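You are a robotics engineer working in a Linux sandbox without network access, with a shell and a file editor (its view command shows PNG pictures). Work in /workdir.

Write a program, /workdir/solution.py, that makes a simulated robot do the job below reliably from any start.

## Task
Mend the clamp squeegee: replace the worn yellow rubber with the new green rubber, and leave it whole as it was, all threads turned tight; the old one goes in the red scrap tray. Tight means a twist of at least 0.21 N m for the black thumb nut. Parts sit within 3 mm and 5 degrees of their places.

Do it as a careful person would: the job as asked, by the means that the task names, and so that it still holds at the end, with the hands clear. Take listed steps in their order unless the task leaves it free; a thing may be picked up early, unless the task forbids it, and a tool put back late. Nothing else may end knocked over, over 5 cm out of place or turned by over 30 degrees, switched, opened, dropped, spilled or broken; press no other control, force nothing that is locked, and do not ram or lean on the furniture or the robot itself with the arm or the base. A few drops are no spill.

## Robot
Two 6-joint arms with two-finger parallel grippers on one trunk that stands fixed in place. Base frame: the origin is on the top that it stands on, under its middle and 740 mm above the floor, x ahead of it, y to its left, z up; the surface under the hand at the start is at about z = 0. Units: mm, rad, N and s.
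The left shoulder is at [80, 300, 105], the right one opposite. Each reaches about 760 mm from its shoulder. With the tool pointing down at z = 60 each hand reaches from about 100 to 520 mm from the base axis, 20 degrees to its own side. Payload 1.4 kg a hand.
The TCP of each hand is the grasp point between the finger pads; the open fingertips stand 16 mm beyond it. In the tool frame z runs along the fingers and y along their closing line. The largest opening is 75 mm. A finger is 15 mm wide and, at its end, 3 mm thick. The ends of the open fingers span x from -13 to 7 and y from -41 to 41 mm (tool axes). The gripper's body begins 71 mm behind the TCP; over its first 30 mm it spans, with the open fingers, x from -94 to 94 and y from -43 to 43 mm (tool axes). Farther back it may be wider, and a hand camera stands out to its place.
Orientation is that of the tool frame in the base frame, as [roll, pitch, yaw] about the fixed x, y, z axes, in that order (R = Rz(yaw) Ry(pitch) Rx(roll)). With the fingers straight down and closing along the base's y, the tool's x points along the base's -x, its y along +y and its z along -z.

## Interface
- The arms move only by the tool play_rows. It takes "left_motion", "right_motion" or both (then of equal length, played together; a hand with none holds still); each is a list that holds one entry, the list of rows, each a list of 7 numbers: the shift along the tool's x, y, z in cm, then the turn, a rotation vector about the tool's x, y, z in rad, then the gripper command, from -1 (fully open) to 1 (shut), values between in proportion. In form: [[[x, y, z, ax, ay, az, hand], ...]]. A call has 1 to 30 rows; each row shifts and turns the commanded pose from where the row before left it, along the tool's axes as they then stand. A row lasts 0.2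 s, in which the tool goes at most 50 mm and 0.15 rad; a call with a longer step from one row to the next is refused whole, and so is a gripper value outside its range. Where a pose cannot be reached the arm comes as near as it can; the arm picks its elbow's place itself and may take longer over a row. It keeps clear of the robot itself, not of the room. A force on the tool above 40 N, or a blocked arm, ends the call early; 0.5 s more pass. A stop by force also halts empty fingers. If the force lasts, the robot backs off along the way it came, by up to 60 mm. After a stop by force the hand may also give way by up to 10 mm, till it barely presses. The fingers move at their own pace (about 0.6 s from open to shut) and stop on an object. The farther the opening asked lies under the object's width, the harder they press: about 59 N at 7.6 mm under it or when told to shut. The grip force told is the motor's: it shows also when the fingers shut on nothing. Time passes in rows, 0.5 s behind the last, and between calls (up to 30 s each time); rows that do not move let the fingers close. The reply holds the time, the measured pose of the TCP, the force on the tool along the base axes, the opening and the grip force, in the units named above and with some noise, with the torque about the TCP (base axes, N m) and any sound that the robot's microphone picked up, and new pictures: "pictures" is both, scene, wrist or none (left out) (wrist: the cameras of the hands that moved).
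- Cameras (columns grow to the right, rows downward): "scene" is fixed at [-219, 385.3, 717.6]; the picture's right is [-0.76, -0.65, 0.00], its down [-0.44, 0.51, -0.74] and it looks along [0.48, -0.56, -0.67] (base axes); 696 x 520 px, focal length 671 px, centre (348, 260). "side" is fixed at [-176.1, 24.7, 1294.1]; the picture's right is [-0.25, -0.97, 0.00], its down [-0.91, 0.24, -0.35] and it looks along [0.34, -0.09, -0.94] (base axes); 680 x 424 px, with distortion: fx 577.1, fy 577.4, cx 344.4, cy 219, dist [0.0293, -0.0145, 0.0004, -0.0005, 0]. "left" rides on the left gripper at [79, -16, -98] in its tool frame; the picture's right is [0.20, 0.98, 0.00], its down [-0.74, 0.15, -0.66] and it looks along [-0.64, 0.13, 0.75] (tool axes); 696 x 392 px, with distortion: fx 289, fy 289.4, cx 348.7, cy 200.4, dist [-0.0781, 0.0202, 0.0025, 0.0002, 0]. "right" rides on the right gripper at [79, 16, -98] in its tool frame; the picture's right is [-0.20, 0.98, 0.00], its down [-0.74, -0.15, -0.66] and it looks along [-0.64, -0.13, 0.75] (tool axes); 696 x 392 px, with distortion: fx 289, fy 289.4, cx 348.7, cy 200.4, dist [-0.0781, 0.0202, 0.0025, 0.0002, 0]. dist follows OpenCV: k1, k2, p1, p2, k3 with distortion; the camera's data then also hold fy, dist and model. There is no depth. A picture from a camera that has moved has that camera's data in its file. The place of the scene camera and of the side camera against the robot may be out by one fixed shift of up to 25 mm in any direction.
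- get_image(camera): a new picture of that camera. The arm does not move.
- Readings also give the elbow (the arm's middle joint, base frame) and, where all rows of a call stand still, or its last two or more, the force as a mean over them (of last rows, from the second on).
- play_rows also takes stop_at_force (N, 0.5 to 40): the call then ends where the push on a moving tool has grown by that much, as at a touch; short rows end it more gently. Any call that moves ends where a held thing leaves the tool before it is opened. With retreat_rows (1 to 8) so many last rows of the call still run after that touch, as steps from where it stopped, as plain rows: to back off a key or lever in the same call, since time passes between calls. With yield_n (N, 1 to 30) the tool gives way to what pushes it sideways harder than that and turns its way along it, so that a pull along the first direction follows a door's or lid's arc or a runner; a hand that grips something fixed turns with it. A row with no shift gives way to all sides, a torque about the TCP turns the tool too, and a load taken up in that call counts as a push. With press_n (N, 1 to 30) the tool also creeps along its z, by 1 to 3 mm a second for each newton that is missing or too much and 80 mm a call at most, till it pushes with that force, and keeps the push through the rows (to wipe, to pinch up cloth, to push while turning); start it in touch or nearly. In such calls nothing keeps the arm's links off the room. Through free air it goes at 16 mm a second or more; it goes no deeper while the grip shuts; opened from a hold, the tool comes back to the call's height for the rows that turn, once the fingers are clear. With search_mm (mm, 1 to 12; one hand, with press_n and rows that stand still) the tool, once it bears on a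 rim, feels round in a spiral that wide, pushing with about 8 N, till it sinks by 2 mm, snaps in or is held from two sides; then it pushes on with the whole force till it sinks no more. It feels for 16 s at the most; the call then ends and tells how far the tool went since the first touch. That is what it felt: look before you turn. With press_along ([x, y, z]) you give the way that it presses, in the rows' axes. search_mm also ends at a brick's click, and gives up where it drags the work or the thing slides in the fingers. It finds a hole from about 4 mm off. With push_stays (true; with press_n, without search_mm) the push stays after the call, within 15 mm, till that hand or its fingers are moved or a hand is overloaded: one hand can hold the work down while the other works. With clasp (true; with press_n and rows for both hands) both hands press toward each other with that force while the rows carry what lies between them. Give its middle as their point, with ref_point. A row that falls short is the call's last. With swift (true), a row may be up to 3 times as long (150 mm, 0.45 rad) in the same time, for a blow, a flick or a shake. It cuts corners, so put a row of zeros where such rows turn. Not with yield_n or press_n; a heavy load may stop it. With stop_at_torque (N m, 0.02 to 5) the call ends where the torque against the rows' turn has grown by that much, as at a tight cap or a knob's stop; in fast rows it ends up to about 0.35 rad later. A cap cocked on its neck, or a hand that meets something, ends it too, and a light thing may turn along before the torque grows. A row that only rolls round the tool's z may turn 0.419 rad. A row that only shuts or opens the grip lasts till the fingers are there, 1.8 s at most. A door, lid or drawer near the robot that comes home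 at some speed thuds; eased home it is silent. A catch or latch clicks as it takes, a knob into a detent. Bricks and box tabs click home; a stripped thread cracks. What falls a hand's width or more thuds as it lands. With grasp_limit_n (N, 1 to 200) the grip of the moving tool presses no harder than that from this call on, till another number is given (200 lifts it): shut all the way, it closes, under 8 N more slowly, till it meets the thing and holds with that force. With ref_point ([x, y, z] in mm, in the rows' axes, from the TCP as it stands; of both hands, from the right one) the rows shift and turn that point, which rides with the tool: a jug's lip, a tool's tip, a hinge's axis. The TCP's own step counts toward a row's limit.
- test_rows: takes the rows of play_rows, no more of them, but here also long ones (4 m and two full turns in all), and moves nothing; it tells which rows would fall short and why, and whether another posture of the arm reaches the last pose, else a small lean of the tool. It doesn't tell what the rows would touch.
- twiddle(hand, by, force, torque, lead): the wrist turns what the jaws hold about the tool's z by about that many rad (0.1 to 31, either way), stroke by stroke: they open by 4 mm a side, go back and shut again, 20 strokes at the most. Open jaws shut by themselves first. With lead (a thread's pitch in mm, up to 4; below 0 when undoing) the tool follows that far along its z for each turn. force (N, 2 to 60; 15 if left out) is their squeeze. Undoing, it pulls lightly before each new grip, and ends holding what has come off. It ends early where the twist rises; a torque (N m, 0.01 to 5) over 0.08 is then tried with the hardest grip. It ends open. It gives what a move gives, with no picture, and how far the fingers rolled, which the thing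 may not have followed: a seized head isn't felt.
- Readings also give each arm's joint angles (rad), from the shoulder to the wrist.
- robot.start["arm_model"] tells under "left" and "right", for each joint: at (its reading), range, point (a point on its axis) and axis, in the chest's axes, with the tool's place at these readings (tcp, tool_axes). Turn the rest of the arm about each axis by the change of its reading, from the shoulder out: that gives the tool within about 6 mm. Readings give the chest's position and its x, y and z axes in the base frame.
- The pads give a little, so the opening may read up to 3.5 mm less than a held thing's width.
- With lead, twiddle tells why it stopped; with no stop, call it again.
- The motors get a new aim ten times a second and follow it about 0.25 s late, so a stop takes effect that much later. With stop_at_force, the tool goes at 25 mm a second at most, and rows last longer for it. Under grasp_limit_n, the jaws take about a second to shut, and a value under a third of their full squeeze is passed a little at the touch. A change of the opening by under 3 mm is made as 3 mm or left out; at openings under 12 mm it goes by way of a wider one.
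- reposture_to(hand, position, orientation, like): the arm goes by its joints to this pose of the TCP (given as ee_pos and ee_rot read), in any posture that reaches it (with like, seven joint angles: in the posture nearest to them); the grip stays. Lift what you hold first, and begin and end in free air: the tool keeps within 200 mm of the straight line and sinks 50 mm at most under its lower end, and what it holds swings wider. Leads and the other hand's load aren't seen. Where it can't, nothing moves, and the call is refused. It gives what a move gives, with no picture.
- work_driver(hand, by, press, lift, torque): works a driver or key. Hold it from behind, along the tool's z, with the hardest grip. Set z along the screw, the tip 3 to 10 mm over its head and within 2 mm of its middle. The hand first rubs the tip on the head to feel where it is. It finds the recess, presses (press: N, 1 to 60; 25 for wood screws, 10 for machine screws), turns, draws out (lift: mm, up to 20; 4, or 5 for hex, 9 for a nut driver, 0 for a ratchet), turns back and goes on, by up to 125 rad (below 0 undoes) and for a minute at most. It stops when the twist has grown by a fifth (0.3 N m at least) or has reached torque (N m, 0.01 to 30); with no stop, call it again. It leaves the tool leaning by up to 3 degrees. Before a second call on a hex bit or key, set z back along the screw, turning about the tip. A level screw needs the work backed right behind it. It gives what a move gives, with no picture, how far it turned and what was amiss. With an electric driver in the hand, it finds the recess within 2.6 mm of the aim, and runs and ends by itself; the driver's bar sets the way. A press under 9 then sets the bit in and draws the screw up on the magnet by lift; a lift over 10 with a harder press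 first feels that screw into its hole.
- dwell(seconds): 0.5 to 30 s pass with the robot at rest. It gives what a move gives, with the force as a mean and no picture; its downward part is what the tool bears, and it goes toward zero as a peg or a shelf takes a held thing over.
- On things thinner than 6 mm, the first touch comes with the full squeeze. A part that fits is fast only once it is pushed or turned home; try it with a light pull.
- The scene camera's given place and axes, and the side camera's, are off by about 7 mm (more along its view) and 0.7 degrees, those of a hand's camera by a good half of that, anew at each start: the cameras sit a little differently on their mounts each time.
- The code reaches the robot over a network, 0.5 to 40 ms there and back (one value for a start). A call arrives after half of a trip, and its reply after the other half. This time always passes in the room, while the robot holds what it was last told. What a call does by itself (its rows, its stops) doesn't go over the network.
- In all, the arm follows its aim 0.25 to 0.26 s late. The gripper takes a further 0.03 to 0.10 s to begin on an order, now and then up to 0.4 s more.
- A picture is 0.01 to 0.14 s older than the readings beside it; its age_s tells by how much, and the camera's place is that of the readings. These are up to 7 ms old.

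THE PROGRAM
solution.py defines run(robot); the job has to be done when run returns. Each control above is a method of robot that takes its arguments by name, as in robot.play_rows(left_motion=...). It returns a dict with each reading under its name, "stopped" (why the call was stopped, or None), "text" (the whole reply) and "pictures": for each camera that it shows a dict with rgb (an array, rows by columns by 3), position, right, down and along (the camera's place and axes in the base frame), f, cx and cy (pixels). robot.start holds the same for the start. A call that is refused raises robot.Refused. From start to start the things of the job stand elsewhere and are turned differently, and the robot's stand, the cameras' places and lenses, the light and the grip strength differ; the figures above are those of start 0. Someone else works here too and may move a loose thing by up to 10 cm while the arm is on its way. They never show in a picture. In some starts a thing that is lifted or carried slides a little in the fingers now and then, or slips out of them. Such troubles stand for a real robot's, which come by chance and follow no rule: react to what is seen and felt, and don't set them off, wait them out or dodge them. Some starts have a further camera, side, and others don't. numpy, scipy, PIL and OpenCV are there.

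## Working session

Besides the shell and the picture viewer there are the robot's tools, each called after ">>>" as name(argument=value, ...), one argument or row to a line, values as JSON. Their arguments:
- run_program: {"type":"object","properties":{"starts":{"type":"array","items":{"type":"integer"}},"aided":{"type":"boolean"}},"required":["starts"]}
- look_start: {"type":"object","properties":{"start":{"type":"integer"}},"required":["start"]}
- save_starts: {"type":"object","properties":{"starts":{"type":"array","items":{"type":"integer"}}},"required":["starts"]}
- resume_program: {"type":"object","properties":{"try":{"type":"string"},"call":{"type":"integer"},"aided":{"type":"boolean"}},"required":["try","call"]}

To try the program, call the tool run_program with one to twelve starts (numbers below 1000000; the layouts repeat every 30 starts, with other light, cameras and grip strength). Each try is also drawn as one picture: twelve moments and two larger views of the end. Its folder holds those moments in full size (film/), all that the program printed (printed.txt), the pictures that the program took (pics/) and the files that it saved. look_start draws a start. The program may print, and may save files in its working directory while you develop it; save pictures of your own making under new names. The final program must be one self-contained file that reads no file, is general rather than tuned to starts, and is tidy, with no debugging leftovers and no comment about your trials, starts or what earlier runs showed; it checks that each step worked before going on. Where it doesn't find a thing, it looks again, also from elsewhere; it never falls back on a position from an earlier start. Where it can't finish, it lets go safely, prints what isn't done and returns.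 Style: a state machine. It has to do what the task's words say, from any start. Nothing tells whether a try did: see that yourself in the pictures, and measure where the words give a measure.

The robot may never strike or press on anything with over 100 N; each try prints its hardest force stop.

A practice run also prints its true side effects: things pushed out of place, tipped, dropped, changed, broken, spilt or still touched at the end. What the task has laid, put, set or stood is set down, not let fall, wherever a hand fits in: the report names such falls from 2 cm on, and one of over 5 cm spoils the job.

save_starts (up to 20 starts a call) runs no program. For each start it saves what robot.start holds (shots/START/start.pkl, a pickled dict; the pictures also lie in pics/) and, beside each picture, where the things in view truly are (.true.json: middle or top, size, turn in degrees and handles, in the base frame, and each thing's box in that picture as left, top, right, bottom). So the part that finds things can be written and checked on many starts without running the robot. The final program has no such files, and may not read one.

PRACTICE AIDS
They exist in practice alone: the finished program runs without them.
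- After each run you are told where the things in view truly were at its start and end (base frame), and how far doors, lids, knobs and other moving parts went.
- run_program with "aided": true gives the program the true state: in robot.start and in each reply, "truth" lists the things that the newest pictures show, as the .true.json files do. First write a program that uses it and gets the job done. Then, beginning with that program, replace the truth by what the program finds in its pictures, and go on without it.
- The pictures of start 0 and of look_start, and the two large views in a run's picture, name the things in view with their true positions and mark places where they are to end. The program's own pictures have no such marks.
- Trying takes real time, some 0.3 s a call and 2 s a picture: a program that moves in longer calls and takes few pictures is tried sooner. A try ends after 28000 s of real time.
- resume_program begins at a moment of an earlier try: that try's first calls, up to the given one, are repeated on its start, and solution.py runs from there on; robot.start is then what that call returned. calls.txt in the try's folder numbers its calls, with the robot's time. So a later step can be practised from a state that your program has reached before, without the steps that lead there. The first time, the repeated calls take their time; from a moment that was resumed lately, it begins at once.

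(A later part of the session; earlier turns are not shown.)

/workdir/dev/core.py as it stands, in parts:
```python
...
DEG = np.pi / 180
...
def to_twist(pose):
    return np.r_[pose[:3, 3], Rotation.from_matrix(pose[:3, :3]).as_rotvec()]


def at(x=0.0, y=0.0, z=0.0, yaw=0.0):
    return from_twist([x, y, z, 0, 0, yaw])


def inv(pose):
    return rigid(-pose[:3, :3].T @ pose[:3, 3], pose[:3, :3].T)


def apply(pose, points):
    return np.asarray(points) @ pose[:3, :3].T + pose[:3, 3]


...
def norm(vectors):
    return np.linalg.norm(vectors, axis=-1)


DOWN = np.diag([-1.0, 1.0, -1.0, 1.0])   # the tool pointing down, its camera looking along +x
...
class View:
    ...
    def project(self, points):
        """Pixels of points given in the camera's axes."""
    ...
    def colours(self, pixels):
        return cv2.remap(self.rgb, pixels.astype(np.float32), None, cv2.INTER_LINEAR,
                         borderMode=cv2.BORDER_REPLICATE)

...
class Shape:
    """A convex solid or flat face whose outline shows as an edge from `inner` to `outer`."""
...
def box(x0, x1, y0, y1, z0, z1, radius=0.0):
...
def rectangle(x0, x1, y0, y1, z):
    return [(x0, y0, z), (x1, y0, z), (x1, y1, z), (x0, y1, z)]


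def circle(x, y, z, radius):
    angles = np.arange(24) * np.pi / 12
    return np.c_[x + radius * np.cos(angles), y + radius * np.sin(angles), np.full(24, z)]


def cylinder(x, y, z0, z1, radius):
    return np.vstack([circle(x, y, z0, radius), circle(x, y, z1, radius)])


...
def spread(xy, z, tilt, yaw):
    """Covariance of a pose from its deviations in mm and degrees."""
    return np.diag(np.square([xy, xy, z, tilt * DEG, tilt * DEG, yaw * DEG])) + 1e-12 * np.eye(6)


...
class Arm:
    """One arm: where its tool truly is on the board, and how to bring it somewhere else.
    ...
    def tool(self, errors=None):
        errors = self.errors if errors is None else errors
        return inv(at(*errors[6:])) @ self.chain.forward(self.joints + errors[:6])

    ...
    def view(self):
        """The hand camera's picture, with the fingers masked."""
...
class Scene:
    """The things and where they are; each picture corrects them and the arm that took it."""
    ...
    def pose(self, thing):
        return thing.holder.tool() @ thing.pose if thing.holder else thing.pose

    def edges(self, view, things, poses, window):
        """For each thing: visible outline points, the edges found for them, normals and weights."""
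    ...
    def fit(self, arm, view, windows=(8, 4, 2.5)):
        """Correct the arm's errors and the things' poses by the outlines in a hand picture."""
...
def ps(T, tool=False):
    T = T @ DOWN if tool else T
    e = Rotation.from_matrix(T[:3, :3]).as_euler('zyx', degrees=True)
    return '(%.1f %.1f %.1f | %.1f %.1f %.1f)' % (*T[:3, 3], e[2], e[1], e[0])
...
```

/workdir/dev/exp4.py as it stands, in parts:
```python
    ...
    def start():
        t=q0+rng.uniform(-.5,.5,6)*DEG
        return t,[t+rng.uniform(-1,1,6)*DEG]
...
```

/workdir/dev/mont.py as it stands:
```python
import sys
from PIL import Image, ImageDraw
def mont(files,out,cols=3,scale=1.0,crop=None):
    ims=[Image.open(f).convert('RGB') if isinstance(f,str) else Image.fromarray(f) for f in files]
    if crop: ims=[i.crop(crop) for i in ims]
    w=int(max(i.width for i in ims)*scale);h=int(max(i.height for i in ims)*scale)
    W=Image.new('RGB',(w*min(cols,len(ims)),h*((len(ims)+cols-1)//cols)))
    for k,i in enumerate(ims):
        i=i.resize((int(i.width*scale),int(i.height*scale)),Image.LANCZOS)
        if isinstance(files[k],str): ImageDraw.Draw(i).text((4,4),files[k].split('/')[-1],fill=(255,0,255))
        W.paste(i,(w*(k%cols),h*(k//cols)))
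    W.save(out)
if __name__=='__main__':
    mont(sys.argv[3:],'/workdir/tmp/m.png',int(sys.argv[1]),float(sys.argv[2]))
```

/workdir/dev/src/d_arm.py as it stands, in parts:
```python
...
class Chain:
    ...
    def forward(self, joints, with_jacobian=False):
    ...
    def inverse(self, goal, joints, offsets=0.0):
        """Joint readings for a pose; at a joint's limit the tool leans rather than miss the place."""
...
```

```bash
cd /workdir; grep -v -e back -e 'turn[1-8] ' runs/008_start3/printed.txt | cut -c1-190 | sed -n '3,32p;52,95p'; python3 dev/mont.py 2 0.9 runs/008_start0/fit/04[4567].jpg  runs/008_start0/fit/041.jpg runs/008_start0/fit/025.jpg
```

```text
1  5.0 (-20.0 -58.2 93.0 | -0.1 0.3 70.1) [ 1.1  1.5 -0.3] 75.0 board:0.99 handle:0.90 old:0.92 bar:0.90 nut0:0.81 nut1:0.89
2  7.7 (-0.4 -59.4 86.7 | 0.0 0.3 18.6) [-1.5 -0.2  0. ] 44.0 board:0.99 handle:0.65 tray:0.90 old:0.93 bar:0.95 nut0:0.62 nut1:0.85
3 nut0 11.4 (0.8 -59.6 55.2 | -0.0 -0.2 18.2) [-0.7 -1.3 -0.1] 44.0 board:1.00 handle:0.45 tray:0.85 old:0.94 bar:0.88 nut0:0.53 nut1:0.82
   err [-0.88  0.19  1.76  0.08 -0.13  0.19]
4 nut0 14.4 (-0.1 -59.9 57.1 | -0.1 -0.0 18.2) [ 0.2  0.4 -0.5] 44.0 board:1.00 handle:0.45 tray:0.91 old:0.93 bar:0.89 nut0:0.51 nut1:0.83
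   err [ 0.04  0.18 -0.08  0.1   0.03  0.18]
   turn0 20.5 (0.0 -59.9 59.7 | 0.2 -0.2 113.0) plan (-0.0 -60.1 57.5 | -0.0 0.0 113.0) [-0.4  1.1  0. ] [0.1, -0.27, -0.01] 26.4 39.3  
   turn9 93.8 (1.2 -61.4 61.7 | -0.8 -0.7 112.8) plan (-0.0 -60.1 62.3 | -0.0 0.0 113.0) [1.  0.2 1.1] [-0.03, 0.14, -0.03] 27.4 14.1  
   pull 95.0 (-0.7 -61.0 62.5 | -0.8 -0.2 112.8) plan (-0.0 -60.1 67.3 | 0.0 -0.0 113.0) [0.45, -1.77, -5.11] [-0.05, -0.08, -0.02] 27.4 13.9  
   turn10 104.0 (-0.1 -60.6 61.6 | -0.8 0.2 112.6) plan (-0.0 -60.1 62.8 | -0.0 0.0 113.0) [ 0.6 -1.1  0.7] [0.02, -0.1, -0.01] 26.9 13.2  
   pull 105.1 (-0.5 -60.9 61.9 | -0.8 0.3 112.6) plan (-0.0 -60.1 67.8 | 0.0 -0.0 113.0) [0.8, -1.1, -2.06] [-0.04, -0.03, -0.05] 26.9 13.6  
   turn11 114.1 (0.0 -59.8 63.1 | -0.7 -0.0 112.9) plan (-0.0 -60.1 63.3 | -0.0 0.0 113.0) [0.2 0.3 3.1] [-0.02, -0.01, -0.01] 26.9 13.8  
   pull 115.2 (-0.2 -59.2 66.0 | -0.6 0.1 113.0) plan (-0.0 -60.1 68.3 | 0.0 -0.0 113.0) [0.18, -0.28, -0.49] [-0.01, 0.02, -0.01] 26.9 13.4  
   turn12 124.1 (-0.3 -58.1 62.4 | -0.4 -0.5 111.5) plan (-0.0 -60.1 63.8 | -0.0 0.0 113.0) [-0.3  0.9  0.9] [0.01, 0.05, -0.21] 27.0 14.4  
   pull 125.2 (-1.4 -58.6 65.1 | -0.5 0.1 112.8) plan (-0.0 -60.1 68.8 | 0.0 -0.0 113.0) [-0.11, -0.17, -1.97] [-0.01, -0.04, -0.02] 27.0 14.3  
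   turn13 134.2 (1.2 -61.6 62.8 | -1.4 -0.3 112.7) plan (-0.0 -60.1 64.4 | -0.0 0.0 113.0) [ 0.2 -1.6 -0.1] [-0.04, 0.01, -0.03] 27.5 14.6  
   pull 135.4 (1.1 -57.7 67.2 | -0.2 -0.3 113.0) plan (-0.0 -60.1 69.4 | 0.0 -0.0 113.0) [-0.09, -0.45, -0.55] [0.01, -0.05, -0.01] 27.5 14.8  
5 held 139.3 (-1.1 -55.2 70.3 | 0.0 0.1 18.8) [-1.  -0.4 -0.4] 27.5 board:0.99 handle:0.68 tray:0.85 old:0.94 bar:0.96 nut0:0.09 nut1:0.84
   inhand (0.5 -0.1 -18.6 | 0.1 0.1 -18.7)
6  140.9 (-69.8 -62.2 44.5 | 0.0 0.1 18.2) [0.6 0.7 0.5] 27.5 board:0.95 handle:0.21 tray:0.86 old:0.89 bar:0.79 nut0:0.08 nut1:0.83
   set 142.8 (-71.0 -59.9 25.3 | -0.0 0.1 18.1) plan (-70.0 -60.0 25.0 | 0.0 -0.0 18.4) [-0.2  0.   1.9] [-0.01, -0.03, -0.01] 27.5 13.8  
7  142.8 (-70.9 -60.0 25.6 | 0.0 0.0 18.1) [-0.2  0.   1.9] 27.5 board:0.88 tray:0.85 old:0.84 bar:0.88 nut0:0.13 nut1:0.47
(-70.3 -59.9 7.1 | 0.1 0.2 -0.5)
8 parked 145.5 (-69.7 -58.2 85.1 | 0.2 -0.4 18.3) [ 0.3  0.  -0.1] 41.5 board:0.95 handle:0.33 tray:0.91 old:0.96 new:0.91 bar:0.79 nut0:0.18 nut1:0.80
(-70.4 -59.8 7.0 | 0.0 0.2 -0.5)
   truth [('clamp bar', [342.0, -106.0, 32.0], -85.0, 0), ('black thu', [337.0, -46.0, 46.0], -85.0, 0), ('black thu', [282.0, -170.0, 17.0], 84.0, 0)]
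9  147.5 (1.8 60.9 85.1 | 0.0 0.1 36.6) [-0.2 -1.4 -0.6] 44.5 board:0.95 handle:0.76 old:0.94 new:0.98 bar:0.92 nut1:0.59
10 nut1 151.2 (0.1 60.4 54.0 | -0.4 0.3 36.9) [0.  0.3 0.8] 44.5 board:1.00 handle:0.58 old:0.90 new:0.99 bar:0.83 nut1:0.43
   err [ 0.53  0.09  3.03  0.11  0.5  -0.2 ]
   turn0 157.3 (-0.1 61.8 57.1 | 0.0 -0.3 130.4) plan (0.5 60.7 57.5 | -0.0 0.0 131.2) [-0.4 -0.3  1.3] [0.21, -0.31, -0.03] 26.9 40.6  
   err [-0.19  0.5  -0.59 -0.07 -0.18  0.02]
19  276.7 (-0.9 -8.9 42.8 | -0.1 0.3 90.3) [-1.1 -0.4  0.2] 45.2 board:0.99 handle:0.85 old:0.88 bar:0.69 nut0:0.08 nut1:0.78
   down 276.7 (-0.9 -8.9 42.8 | -0.1 0.3 90.3) plan (-0.3 -8.6 43.1 | -0.1 0.1 90.3) [-1.1 -0.4  0.2] [0.01, 0.02, 0.01] 45.2 0.1  
   shut 277.9 (-0.8 -8.5 42.9 | -0.1 0.1 90.4) plan (-0.3 -8.6 43.1 | -0.1 0.1 90.3) [-0.34, 0.03, 0.43] [-0.06, -0.05, 0.01] 27.5 40.7  
20  277.9 (-0.5 -8.9 42.9 | -0.0 0.1 90.3) [-0.6  0.7  0.8] 27.5 board:1.00 handle:0.86 old:0.89 bar:0.83 nut0:0.08 nut1:0.83
   inhand (0.0 0.4 1.4 | 0.1 -0.8 -0.1)
   lift5 279.3 (-0.7 -9.5 45.2 | -0.1 0.3 90.1) plan (0.0 -8.9 48.1 | -0.0 0.1 90.1) [-0.02, -0.19, -2.14] [-0.03, -0.05, 0.02] 27.5 40.4  
21  279.3 (-0.8 -9.1 45.1 | -0.1 0.3 90.3) [ 0.2  0.  -1.5] 27.5 board:0.99 handle:0.87 old:0.91 bar:0.83 nut0:0.10 nut1:0.87
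   inhand (-0.0 0.4 1.4 | 0.0 -0.8 -0.1) (-0.9 -0.8 29.0 | -0.1 -0.5 0.1)
   lift10 280.8 (-0.4 -9.4 49.6 | -0.4 0.4 90.0) plan (0.0 -8.9 53.1 | -0.0 0.1 90.1) [-0.37, 0.35, -2.48] [-0.02, -0.01, 0.01] 27.5 40.3  
22  280.8 (-0.5 -8.9 49.6 | -0.3 0.5 90.2) [ 1.2  0.3 -2.2] 27.5 board:1.00 handle:0.91 old:0.94 bar:0.80 nut0:0.07 nut1:0.78
   inhand (-0.1 0.5 1.6 | 0.0 -0.6 -0.1) (-0.8 -0.5 33.6 | -0.3 -0.1 0.0)
   lift20 282.6 (-0.2 -9.9 58.6 | -0.2 0.4 89.8) plan (0.0 -8.9 63.1 | -0.0 0.1 90.1) [-0.51, -0.27, -2.55] [-0.01, -0.02, 0.01] 27.5 40.4  
23  282.6 (-0.1 -10.0 58.5 | -0.1 0.4 89.7) [-0.6  0.  -2.5] 27.5 board:1.00 handle:0.90 old:0.92 bar:0.87 nut0:0.10 nut1:0.85
   inhand (-0.1 0.4 1.6 | -0.1 -0.4 -0.1) (-0.3 -1.6 42.6 | -0.2 0.0 -0.5)
   lift30 284.4 (-1.9 -11.1 68.6 | -0.1 0.5 89.7) plan (0.0 -8.9 73.1 | -0.0 0.1 90.1) [-0.36, 0.21, -2.39] [-0.01, -0.04, 0.0] 27.5 40.7  
24  284.4 (-2.0 -11.2 68.7 | -0.2 0.5 89.7) [ 0.4 -0.1 -2.5] 27.5 board:1.00 handle:0.93 old:0.94 bar:0.83 nut0:0.09 nut1:0.81
   inhand (-0.1 0.4 1.6 | -0.0 -0.2 -0.1) (-2.2 -2.8 52.8 | -0.2 0.3 -0.5)
25  288.3 (-24.4 -163.9 72.6 | 0.5 -0.5 0.4) [ 1.   0.7 -1. ] 27.5 board:0.99 handle:0.57 tray:0.82 old:0.86 bar:0.87 nut0:0.14 nut1:0.10
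   inhand (-0.2 0.5 1.5 | -0.0 0.0 -0.1) (-15.8 -163.5 56.6 | 0.6 -0.5 -89.7)
   set 291.6 (-29.0 -164.3 25.0 | 0.3 -0.1 0.0) plan (-28.5 -165.2 20.0 | -0.0 -0.0 0.1) [-0.6  0.1  2.3] [0.0, -0.07, -0.03] 27.5 41.0  
26  291.6 (-29.2 -164.0 25.6 | 0.3 -0.2 0.1) [-0.6  0.1  2.3] 27.5 board:0.24 handle:0.16 tray:0.50 old:0.79 bar:0.94 nut0:0.05
(-20.8 -163.8 9.7 | 0.2 -0.1 -90.0)
27 parked 295.4 (-28.8 -166.2 82.6 | -0.2 -0.5 0.0) [ 0.9  0.2 -0.3] 43.5 board:1.00 handle:0.55 tray:0.81 old:0.84 bar:1.00 nut0:0.12 nut1:0.25
(-21.0 -163.7 10.2 | -0.0 0.2 -90.2)
   truth [('clamp bar', [338.0, -271.0, 15.0], -175.0, 0), ('worn yell', [332.0, -107.0, 22.0], -84.0, 0), ('squeegee ', [379.0, -103.0, 28.0], -84.0, 0)]
28 studs 297.3 (-0.2 -58.1 72.9 | -0.5 0.0 0.0) [-1.  -0.8 -0.6] 43.5 board:1.00 handle:0.64 tray:0.85 old:0.84 bar:0.98 nut0:0.00
29 studs 299.1 (-0.9 56.1 70.4 | -0.3 -0.1 29.9) [-1.4 -0.1 -0.8] 43.5 board:0.96 handle:0.59 old:0.86 new:0.99
30 studs 301.9 (-0.0 -39.4 71.6 | 0.2 0.1 90.4) [0.5 0.7 0.5] 43.5 board:0.99 handle:0.82 old:0.61 nut0:0.13 nut1:0.88
31  303.2 (-9.8 -7.2 69.9 | 0.4 0.1 90.1) [-0.3 -0.7  0.7] 63.6 board:1.00 handle:0.77 old:0.68 nut0:0.13 nut1:0.84
32 old 306.6 (-10.1 -7.3 46.0 | 0.0 0.2 90.4) [0.3 0.5 0.4] 63.6 board:1.00 handle:0.78 old:0.66 nut0:0.05 nut1:0.85
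   err [-0.41 -0.11  0.05 -0.18 -0.   -0.07]
33  310.1 (-10.5 -7.4 33.5 | -0.3 0.2 90.2) [0.4 0.5 0.1] 63.6 board:1.00 handle:0.57 old:0.63 nut0:0.07 nut1:0.79
   down 310.1 (-10.5 -7.4 33.5 | -0.3 0.2 90.2) plan (-10.2 -7.5 33.6 | -0.1 0.1 90.2) [0.4 0.5 0.1] [-0.01, -0.01, -0.01] 63.6 0.1  
   shut 311.7 (-10.4 -7.3 33.3 | -0.3 0.2 90.2) plan (-10.2 -7.5 33.6 | -0.1 0.1 90.2) [-0.08, 0.04, 0.4] [0.02, -0.04, 0.0] 48.3 17.6  
34  311.7 (-10.5 -7.3 33.0 | -0.3 0.2 90.2) [ 0.3 -0.4  0.1] 48.3 board:1.00 handle:0.70 old:0.68 nut0:0.06 nut1:0.80
   inhand (0.4 -0.2 -0.9 | 1.3 0.0 0.1)
   lift5 313.1 (-10.1 -7.8 36.5 | -0.4 0.4 90.2) plan (-10.2 -7.6 38.3 | -0.1 0.2 90.2) [0.25, 0.14, -1.37] [0.0, 0.0, 0.03] 48.3 18.7  
35  313.1 (-10.4 -7.5 36.3 | -0.4 0.4 90.2) [-0.4  0.6 -1.3] 48.3 board:0.52 handle:0.76 old:0.71 nut0:0.06 nut1:0.79
   inhand (0.4 -0.2 -1.0 | 1.3 0.1 0.1) (-0.2 0.2 18.2 | 0.9 0.6 0.3)
   lift10 314.5 (-9.3 -7.5 40.5 | -0.5 0.4 90.2) plan (-10.2 -7.6 43.3 | -0.1 0.2 90.2) [-0.18, -0.12, -1.53] [0.01, -0.03, 0.01] 48.3 17.7  
36  314.5 (-9.5 -7.2 40.9 | -0.5 0.4 90.2) [-0.5 -0.6 -2.3] 48.3 board:1.00 handle:0.69 old:0.68 nut0:0.08 nut1:0.81
   inhand (0.3 -0.1 -1.0 | 1.2 0.5 0.1) (0.7 0.6 22.7 | 0.7 0.8 0.3)
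   lift20 316.4 (-10.6 -9.0 50.2 | -0.4 0.5 90.2) plan (-10.2 -7.6 53.3 | -0.1 0.2 90.2) [0.02, 0.77, -1.63] [-0.01, 0.0, -0.03] 48.3 18.2  
```

View /workdir/tmp/m.png

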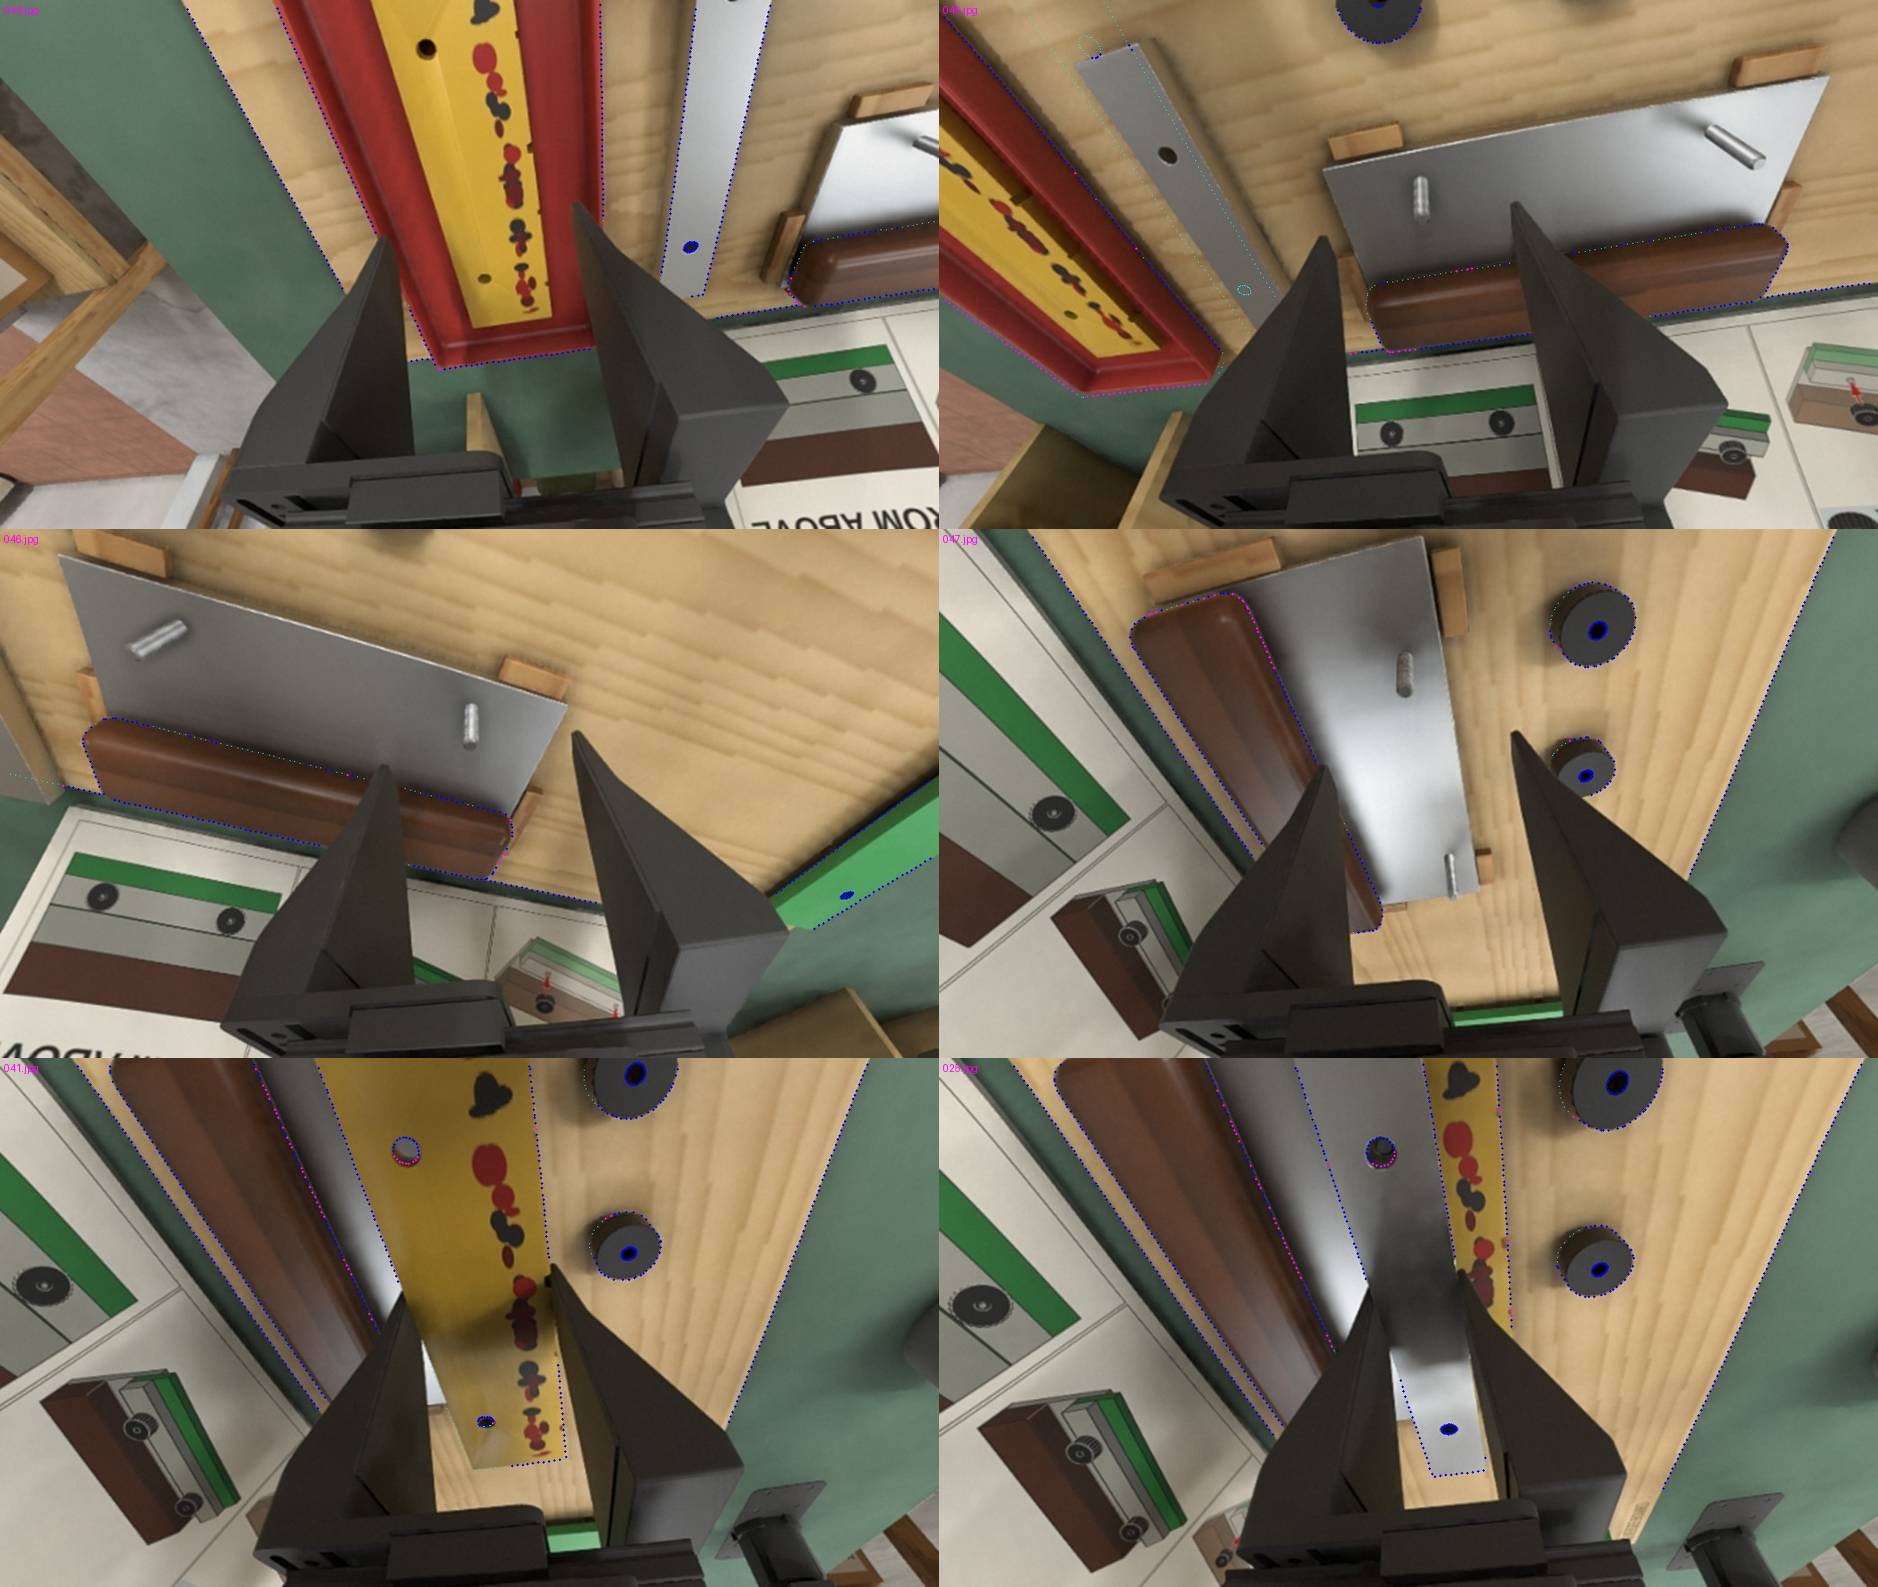

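```bash
cd /workdir/dev && cat dimfit.py; cat src/[a-e]_*.py dbg.py > core.py; python3 - <<'E'
import pickle,numpy as np,cv2
from mont import mont
F=pickle.load(open('../runs/008_start0/fits.pkl','rb'))
def crop(i,x,y,w=50,s=5): 
    im=F[i]['pic']['rgb']; x=int(np.clip(x,w,696-w)); y=int(np.clip(y,w,392-w))
    return cv2.resize(im[y-w:y+w,x-w:x+w],None,fx=s*50/w,fy=s*50/w,interpolation=cv2.INTER_CUBIC)
k=1/1.35
ims=[crop(45,(1420-939)*k,200*k),crop(45,(1750-939)*k,110*k,60),crop(47,(1405-939)*k,(675-529)*k,30),crop(41,405*k,(1150-1058)*k,25),crop(25,(1380-939)*k,(1152-1058)*k,25),crop(47,(1210-939)*k,(620-529)*k,70),crop(44,800*k,250*k),crop(47,(1430-939)*k,(880-529)*k)]
mont(ims,'../tmp/m.png',4,.8)
E
```

```text
from vis1 import *
def rays(v,U):
    n=cv2.undistortPointsIter(np.array(U,float).reshape(-1,1,2),v.K,v.D,None,None,(3,30,1e-9)).reshape(-1,2);return np.c_[n,np.ones(len(n))]
def dimfit(VS,fn,p,inner,outer,O,wins=(8,4,3,2),name='x',pr=.02):
    p=np.array(p,float);p0=p.copy()
    for w in wins:
        sh=Shape(fn(p),inner,outer,name);NN=[];EE=[];ZZ=[]
        for v,C in VS:
            try: X,U,N,q,_=measure(v,inv(C),[sh],O,w)
            except ValueError: continue
            if not len(X): continue
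            a=rays(v,U);n=np.cross(a,rays(v,U+np.c_[-N[:,1],N[:,0]]));n/=np.linalg.norm(n,axis=1)[:,None];n*=np.sign((n*(rays(v,U+N)-a)).sum(1))[:,None]
            NN.append(n@C[:3,:3].T);EE.append(NN[-1]@C[:3,3]);ZZ.append(289/np.linalg.norm(X-C[:3,3],axis=1))
            NN[-1]=np.c_[NN[-1],X]
        NN=np.vstack(NN);X=NN[:,3:];NN=NN[:,:3];EE=np.concatenate(EE);ZZ=np.concatenate(ZZ)
        sup=lambda p:(NN@np.array(fn(p),float).T).max(1)
        c=(NN*X).sum(1)-sup(p)
        r=least_squares(lambda p:np.r_[(sup(p)+c-EE)*ZZ,(p-p0)*pr],p,loss='cauchy',f_scale=w/8);p=r.x
    print(name,p,len(EE),'med',np.median(abs(r.fun)),'inl',(abs(r.fun)<.7).mean());return p
```

View /workdir/tmp/m.png

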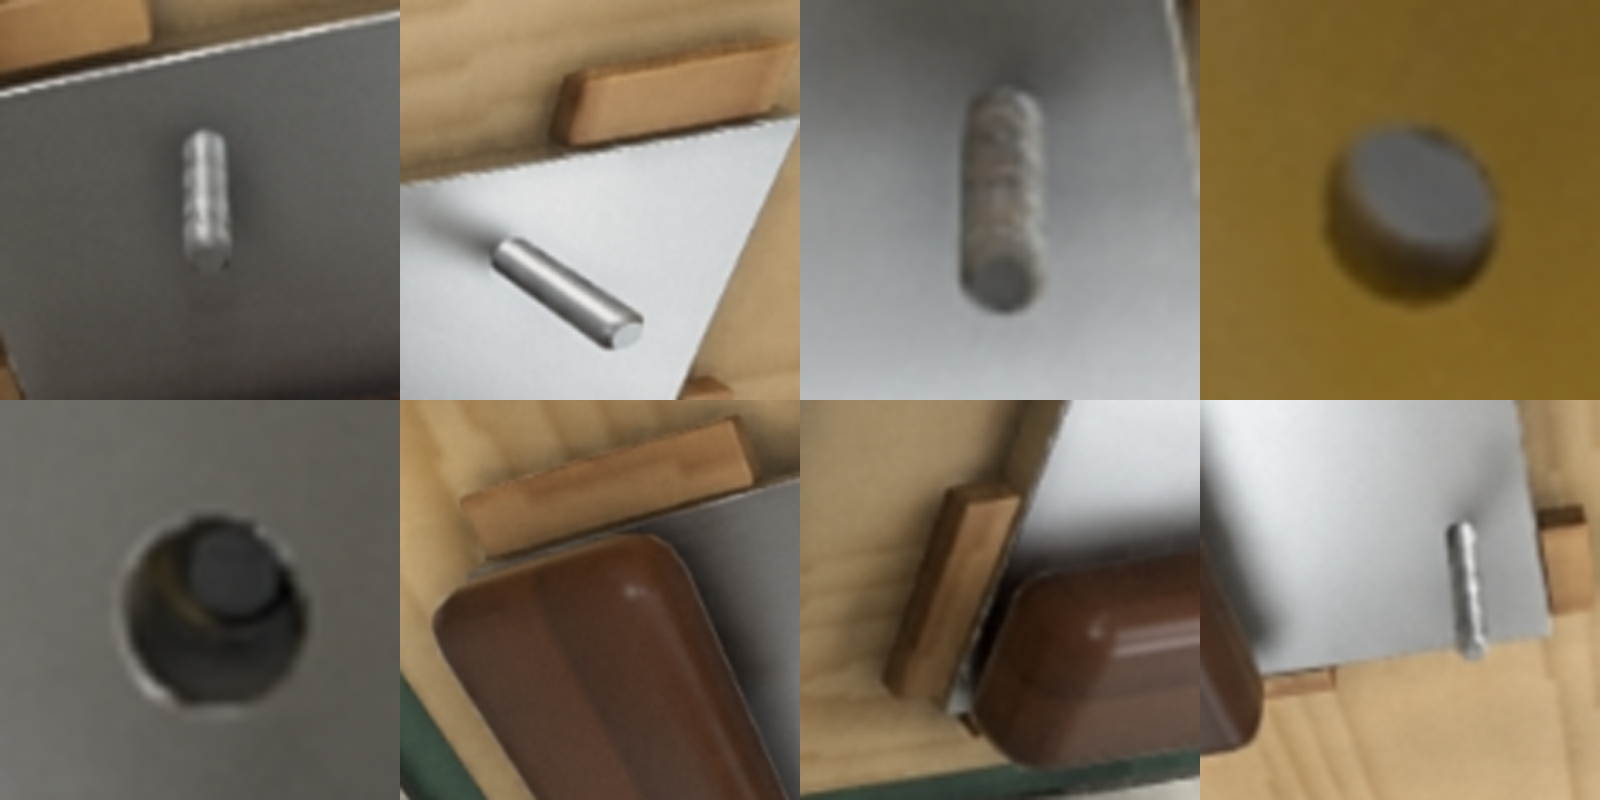

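```bash
cd /workdir/dev && cat > off.py <<'E'
from core import *
from scipy.optimize import least_squares
from mont import mont
class Fake:
    def __init__(s,n): s.start=pickle.load(open(f'/workdir/shots/{n%30}/start.pkl','rb'))
def fits(run): return pickle.load(open(f'/workdir/runs/{run}/fits.pkl','rb'))
_f={}
def state(run,f):
    n=int(run.split('start')[1].split('_')[0]); 
    if n not in _f: _f[n]=Fake(n)
    A=Arm(_f[n],f['side']); A.joints,A.errors,A.mount,A.width=f['joints'],f['errors'].copy(),f['mount'],f['width']
    A.reply=dict(pictures={f['side']:f['pic']}); A.doubt=np.diag((A.ERROR_DRIFT*3+1e-4)**2)
    sc=Scene()
    for k,(P,held,m,s) in f['things'].items():
        t=sc.things[k]; t.pose=P
        if held: t.holder=A; t.pose=inv(A.tool())@P; t.doubt=spread(1,1,1,1)
        elif k!='board': t.doubt=spread(1,0,0,.7)
    return sc,A,A.view()
def rays(v,U):
    K=np.array([[v.focal[0],0,v.centre[0]],[0,v.focal[1],v.centre[1]],[0,0,1]])
    n=cv2.undistortPointsIter(np.array(U,float).reshape(-1,1,2),K,np.array(v.dist,float),None,None,(3,30,1e-9)).reshape(-1,2);return np.c_[n,np.ones(len(n))]
def dimfit(S,name,fn,p,inner,outer,wins=(5,3,2),pr=.02,skip=()):
    p=np.array(p,float);p0=p.copy()
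    for w in wins:
        NN=[];EE=[];ZZ=[]
        for sc,A,v in S:
            cam=A.tool()@A.mount; t=sc.things[name]; 
            ths=[copy.copy(x) for x in sc.things.values()]; 
            for x in ths:
                x.shapes=[copy.copy(s) for i,s in enumerate(x.shapes) if not(x.name==name and i in skip)]
                for s in x.shapes: s.inner=None
                if x.name==name: x.shapes.append(Shape(fn(p),inner,outer)); k=ths.index(x)
            X,U,N,q=sc.edges(v,ths,[inv(cam)@sc.pose(x) for x in ths],w)[k]; X,U,N=X[q>0],U[q>0],N[q>0]
            if not len(X): continue
            C=inv(sc.pose(t))@cam
            a=rays(v,U);n=np.cross(a,rays(v,U+np.c_[-N[:,1],N[:,0]]));n/=norm(n)[:,None];n*=np.sign((n*(rays(v,U+N)-a)).sum(1))[:,None]
            n=n@C[:3,:3].T;EE.append(n@C[:3,3]);ZZ.append(289/norm(X-C[:3,3]));NN.append(np.c_[n,X])
        NN=np.vstack(NN);X=NN[:,3:];NN=NN[:,:3];EE=np.concatenate(EE);ZZ=np.concatenate(ZZ)
        sup=lambda p:(NN@np.array(fn(p),float).T).max(1)
        c=(NN*X).sum(1)-sup(p)
        r=least_squares(lambda p:np.r_[(sup(p)+c-EE)*ZZ,(p-p0)*pr],p,loss='cauchy',f_scale=w/6);p=r.x
    print(name,p,len(EE),'med %.2f inl %.2f'%(np.median(abs(r.fun)),(abs(r.fun)<.7).mean()));return p
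E
cat > t1.py <<'E'
from off import *
S=[]
for run in ('008_start0','008_start3'):
    F=fits(run)
    for i,f in enumerate(F):
        sc,A,v=state(run,f)
        h=sc.things['handle']; h.shapes[0].noise=5; h.shapes.append(Shape(rectangle(-15,90,-100,100,16.8),'metal','~metal'))
        for n in('old','new','bar'):
            for s in sc.things[n].shapes[-2:]: s.noise=5
        if sc.things['old'].pose[1,3]<-200: sc.things['old'].pose[2,3]=13
        sc.fit(A,v,(4,2.5)); S.append((sc,A,v,f['tag'],i>=len(F)-3))
bare=[s[:3] for s in S if s[4]]; al=[s[:3] for s in S]
for sc,A,v in bare: print(ps(sc.things['handle'].pose),ps(A.tool(),1))
dimfit(bare,'handle',lambda p:box(p[0],p[1],-p[2],p[2],p[3],p[4],p[5]),[49,90,99.8,18,38.5,7],'brown','~brown',skip=(0,))
dimfit(bare,'handle',lambda p:box(p[0],p[1],-p[2],p[2],17,p[3],p[4]),[49,90,99.8,38.5,7],'brown','~brown',skip=(0,))
dimfit(bare,'handle',lambda p:rectangle(p[0],90,-p[1],p[1],p[2]),[-15,100,17],'metal','~metal',skip=(1,))
for y in (-60,60):
    dimfit([s[:3] for s in S if s[3]=='studs'],'handle',lambda p:np.vstack([cylinder(p[0],p[1],17,p[2]-1,p[3]),circle(p[0],p[1],p[2],p[3]-1)]),[0,y,46,3],'any','any',wins=(2.5,2))
    dimfit(bare,'handle',lambda p:np.vstack([cylinder(p[0],p[1],17,p[2]-1,p[3]),circle(p[0],p[1],p[2],p[3]-1)]),[0,y,46,3],'any','any',wins=(2.5,2))
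    for n,z,m in(('old',9,'yellow'),('bar',12,'metal')):
        dimfit([s for s in al if s[0].things[n].holder and s[0].pose(s[0].things[n])[2,3]>40],n,lambda p:circle(p[0],p[1],z,p[2]),[0,y,3.3],'any',m,wins=(3,2))
dimfit(al,'old',lambda p:box(p[0],p[1],-p[2],p[2],p[3],p[4]),[-35,15,100,0,9],'yellow','~yellow',skip=(0,))
dimfit(al,'bar',lambda p:rectangle(p[0],p[1],-p[2],p[2],p[3]),[-14,14,100,12],'metal','any',skip=(0,))
dimfit(al,'tray',lambda p:np.vstack([box(-p[0],p[0],-p[1],p[1],0,22,p[2])]),[55,125,3],'red','~red',skip=(0,))
dimfit(al,'nut1',lambda p:cylinder(0,0,p[0],p[1],p[2]),[4,16,13.7],'black','~black',skip=(0,))
dimfit(al,'nut1',lambda p:circle(0,0,p[0],p[1]),[16,3.15],'any','black',skip=(0,))
E
python3 t1.py
```

```text
(0.2 -1.1 -0.0 | -0.0 -0.0 0.4) (-1.3 -62.2 70.9 | -0.5 -0.3 0.0)
(0.3 -1.6 0.0 | -0.0 -0.0 0.6) (-2.4 61.1 72.7 | -0.5 -0.0 30.3)
(0.3 -1.5 0.0 | -0.0 -0.0 0.2) (0.4 -39.0 70.0 | 0.2 0.4 90.1)
(0.0 0.6 -0.0 | -0.0 -0.0 0.2) (-1.3 -60.7 74.0 | -0.4 0.2 0.2)
(0.0 -0.1 0.0 | -0.0 -0.0 0.5) (0.7 57.5 68.4 | -0.5 -0.2 29.9)
(0.2 0.2 0.0 | -0.0 -0.0 0.1) (0.3 -37.1 72.8 | 0.0 0.1 90.1)
handle [48.6  89.5  99.6  18.76 38.32  6.43] 634 med 0.32 inl 0.80
handle [48.93 89.79 99.91 39.    8.  ] 632 med 0.39 inl 0.78
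handle [-15.   100.01  16.8 ] 845 med 0.09 inl 0.98
handle [  0.32 -60.18  46.29   2.71] 267 med 0.41 inl 0.68
handle [  0.32 -60.22  46.36   2.69] 147 med 0.38 inl 0.68
old [ -0.02 -59.83   3.93] 130 med 0.23 inl 0.83
bar [ -0.02 -59.64   3.8 ] 141 med 0.17 inl 0.89
handle [-0.02 60.13 46.21  2.76] 263 med 0.35 inl 0.82
handle [-0.11 60.13 46.45  2.74] 145 med 0.27 inl 0.87
old [-0.31 60.99  3.48] 109 med 0.25 inl 0.88
bar [ 0.02 59.92  3.6 ] 142 med 0.09 inl 1.00
old [-35.    15.   100.     0.02   9.  ] 7697 med 0.08 inl 0.96
bar [-14.05  14.05 100.    11.82] 8737 med 0.14 inl 0.93
tray [ 55.23 125.36   3.41] 3607 med 0.09 inl 0.93
nut1 [ 4.76 15.67 13.7 ] 1938 med 0.20 inl 0.93
nut1 [16.02  3.14] 1518 med 0.08 inl 1.00
```

```bash
cd /workdir/dev && cat > t2.py <<'E'
from off import *
F=fits('008_start0')
def top(i,z,x0=-60,x1=130,y0=-130,y1=130,s=3):
    sc,A,v=state('008_start0',F[i]); X,Y=np.meshgrid(np.arange(x1,x0,-1/s),np.arange(y1,y0,-1/s),indexing='ij')
    px=v.project(apply(inv(A.tool()@A.mount),np.dstack([X,Y,0*X+z]))); im=v.colours(px).astype(np.uint8)
    for x in range(x0,x1,20): im[(x1-x)*s-1,::3]=(255,0,255); cv2.putText(im,str(x),(0,(x1-x)*s),0,.4,(255,255,255))
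    for y in range(-120,y1,20): im[::3,(y1-y)*s-1]=(255,0,255); cv2.putText(im,str(y),((y1-y)*s,10),0,.4,(255,255,255))
    return im
mont([top(47,15),top(45,15)],'../tmp/m.png',2,1)
A=state('008_start0',F[0])[1]; c=A.chain
for z in (25,80):
  for dy in (0,60,90):
    out=[]
    for r in (160,140,120,100,80,60,40):
        g=at(60+r,-300,z,dy*DEG)@DOWN; q=c.inverse(g,c.home); e=to_twist(inv(g)@c.forward(q)); out.append((r,round(norm(e[:3])),round(norm(e[3:])/DEG)))
    print(z,dy,out)
print(c.low,c.high,c.home,c.axes)
E
python3 t2.py
```

```text
25 0 [(160, 0, 0), (140, 0, 0), (120, 0, 0), (100, 0, 0), (80, 0, 0), (60, 0, 0), (40, 0, 0)]
25 60 [(160, 0, 0), (140, 0, 0), (120, 0, 0), (100, 0, 0), (80, 0, 0), (60, 0, 0), (40, 0, 0)]
25 90 [(160, 0, 0), (140, 0, 0), (120, 0, 0), (100, 0, 0), (80, 0, 0), (60, 0, 0), (40, 0, 0)]
80 0 [(160, 0, 0), (140, 0, 0), (120, 0, 0), (100, 0, 0), (80, 0, 0), (60, 0, 0), (40, 0, 0)]
80 60 [(160, 0, 0), (140, 0, 0), (120, 0, 0), (100, 0, 0), (80, 0, 0), (60, 0, 0), (40, 0, 0)]
80 90 [(160, 0, 0), (140, 0, 0), (120, 0, 0), (100, 0, 0), (80, 0, 0), (60, 0, 0), (40, 4, 4)]
[-2.55 -1.51  0.06 -1.51  0.06 -2.03] [2.99 2.03 3.02 1.51 3.08 2.03] [0.01 0.46 1.28 1.43 1.56 0.01] [[ 0.    0.    1.  ]
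 [-0.01  1.    0.  ]
 [-0.01  1.    0.  ]
 [-0.01  1.    0.  ]
 [-1.   -0.01  0.03]
 [-0.03  0.01 -1.  ]]
```

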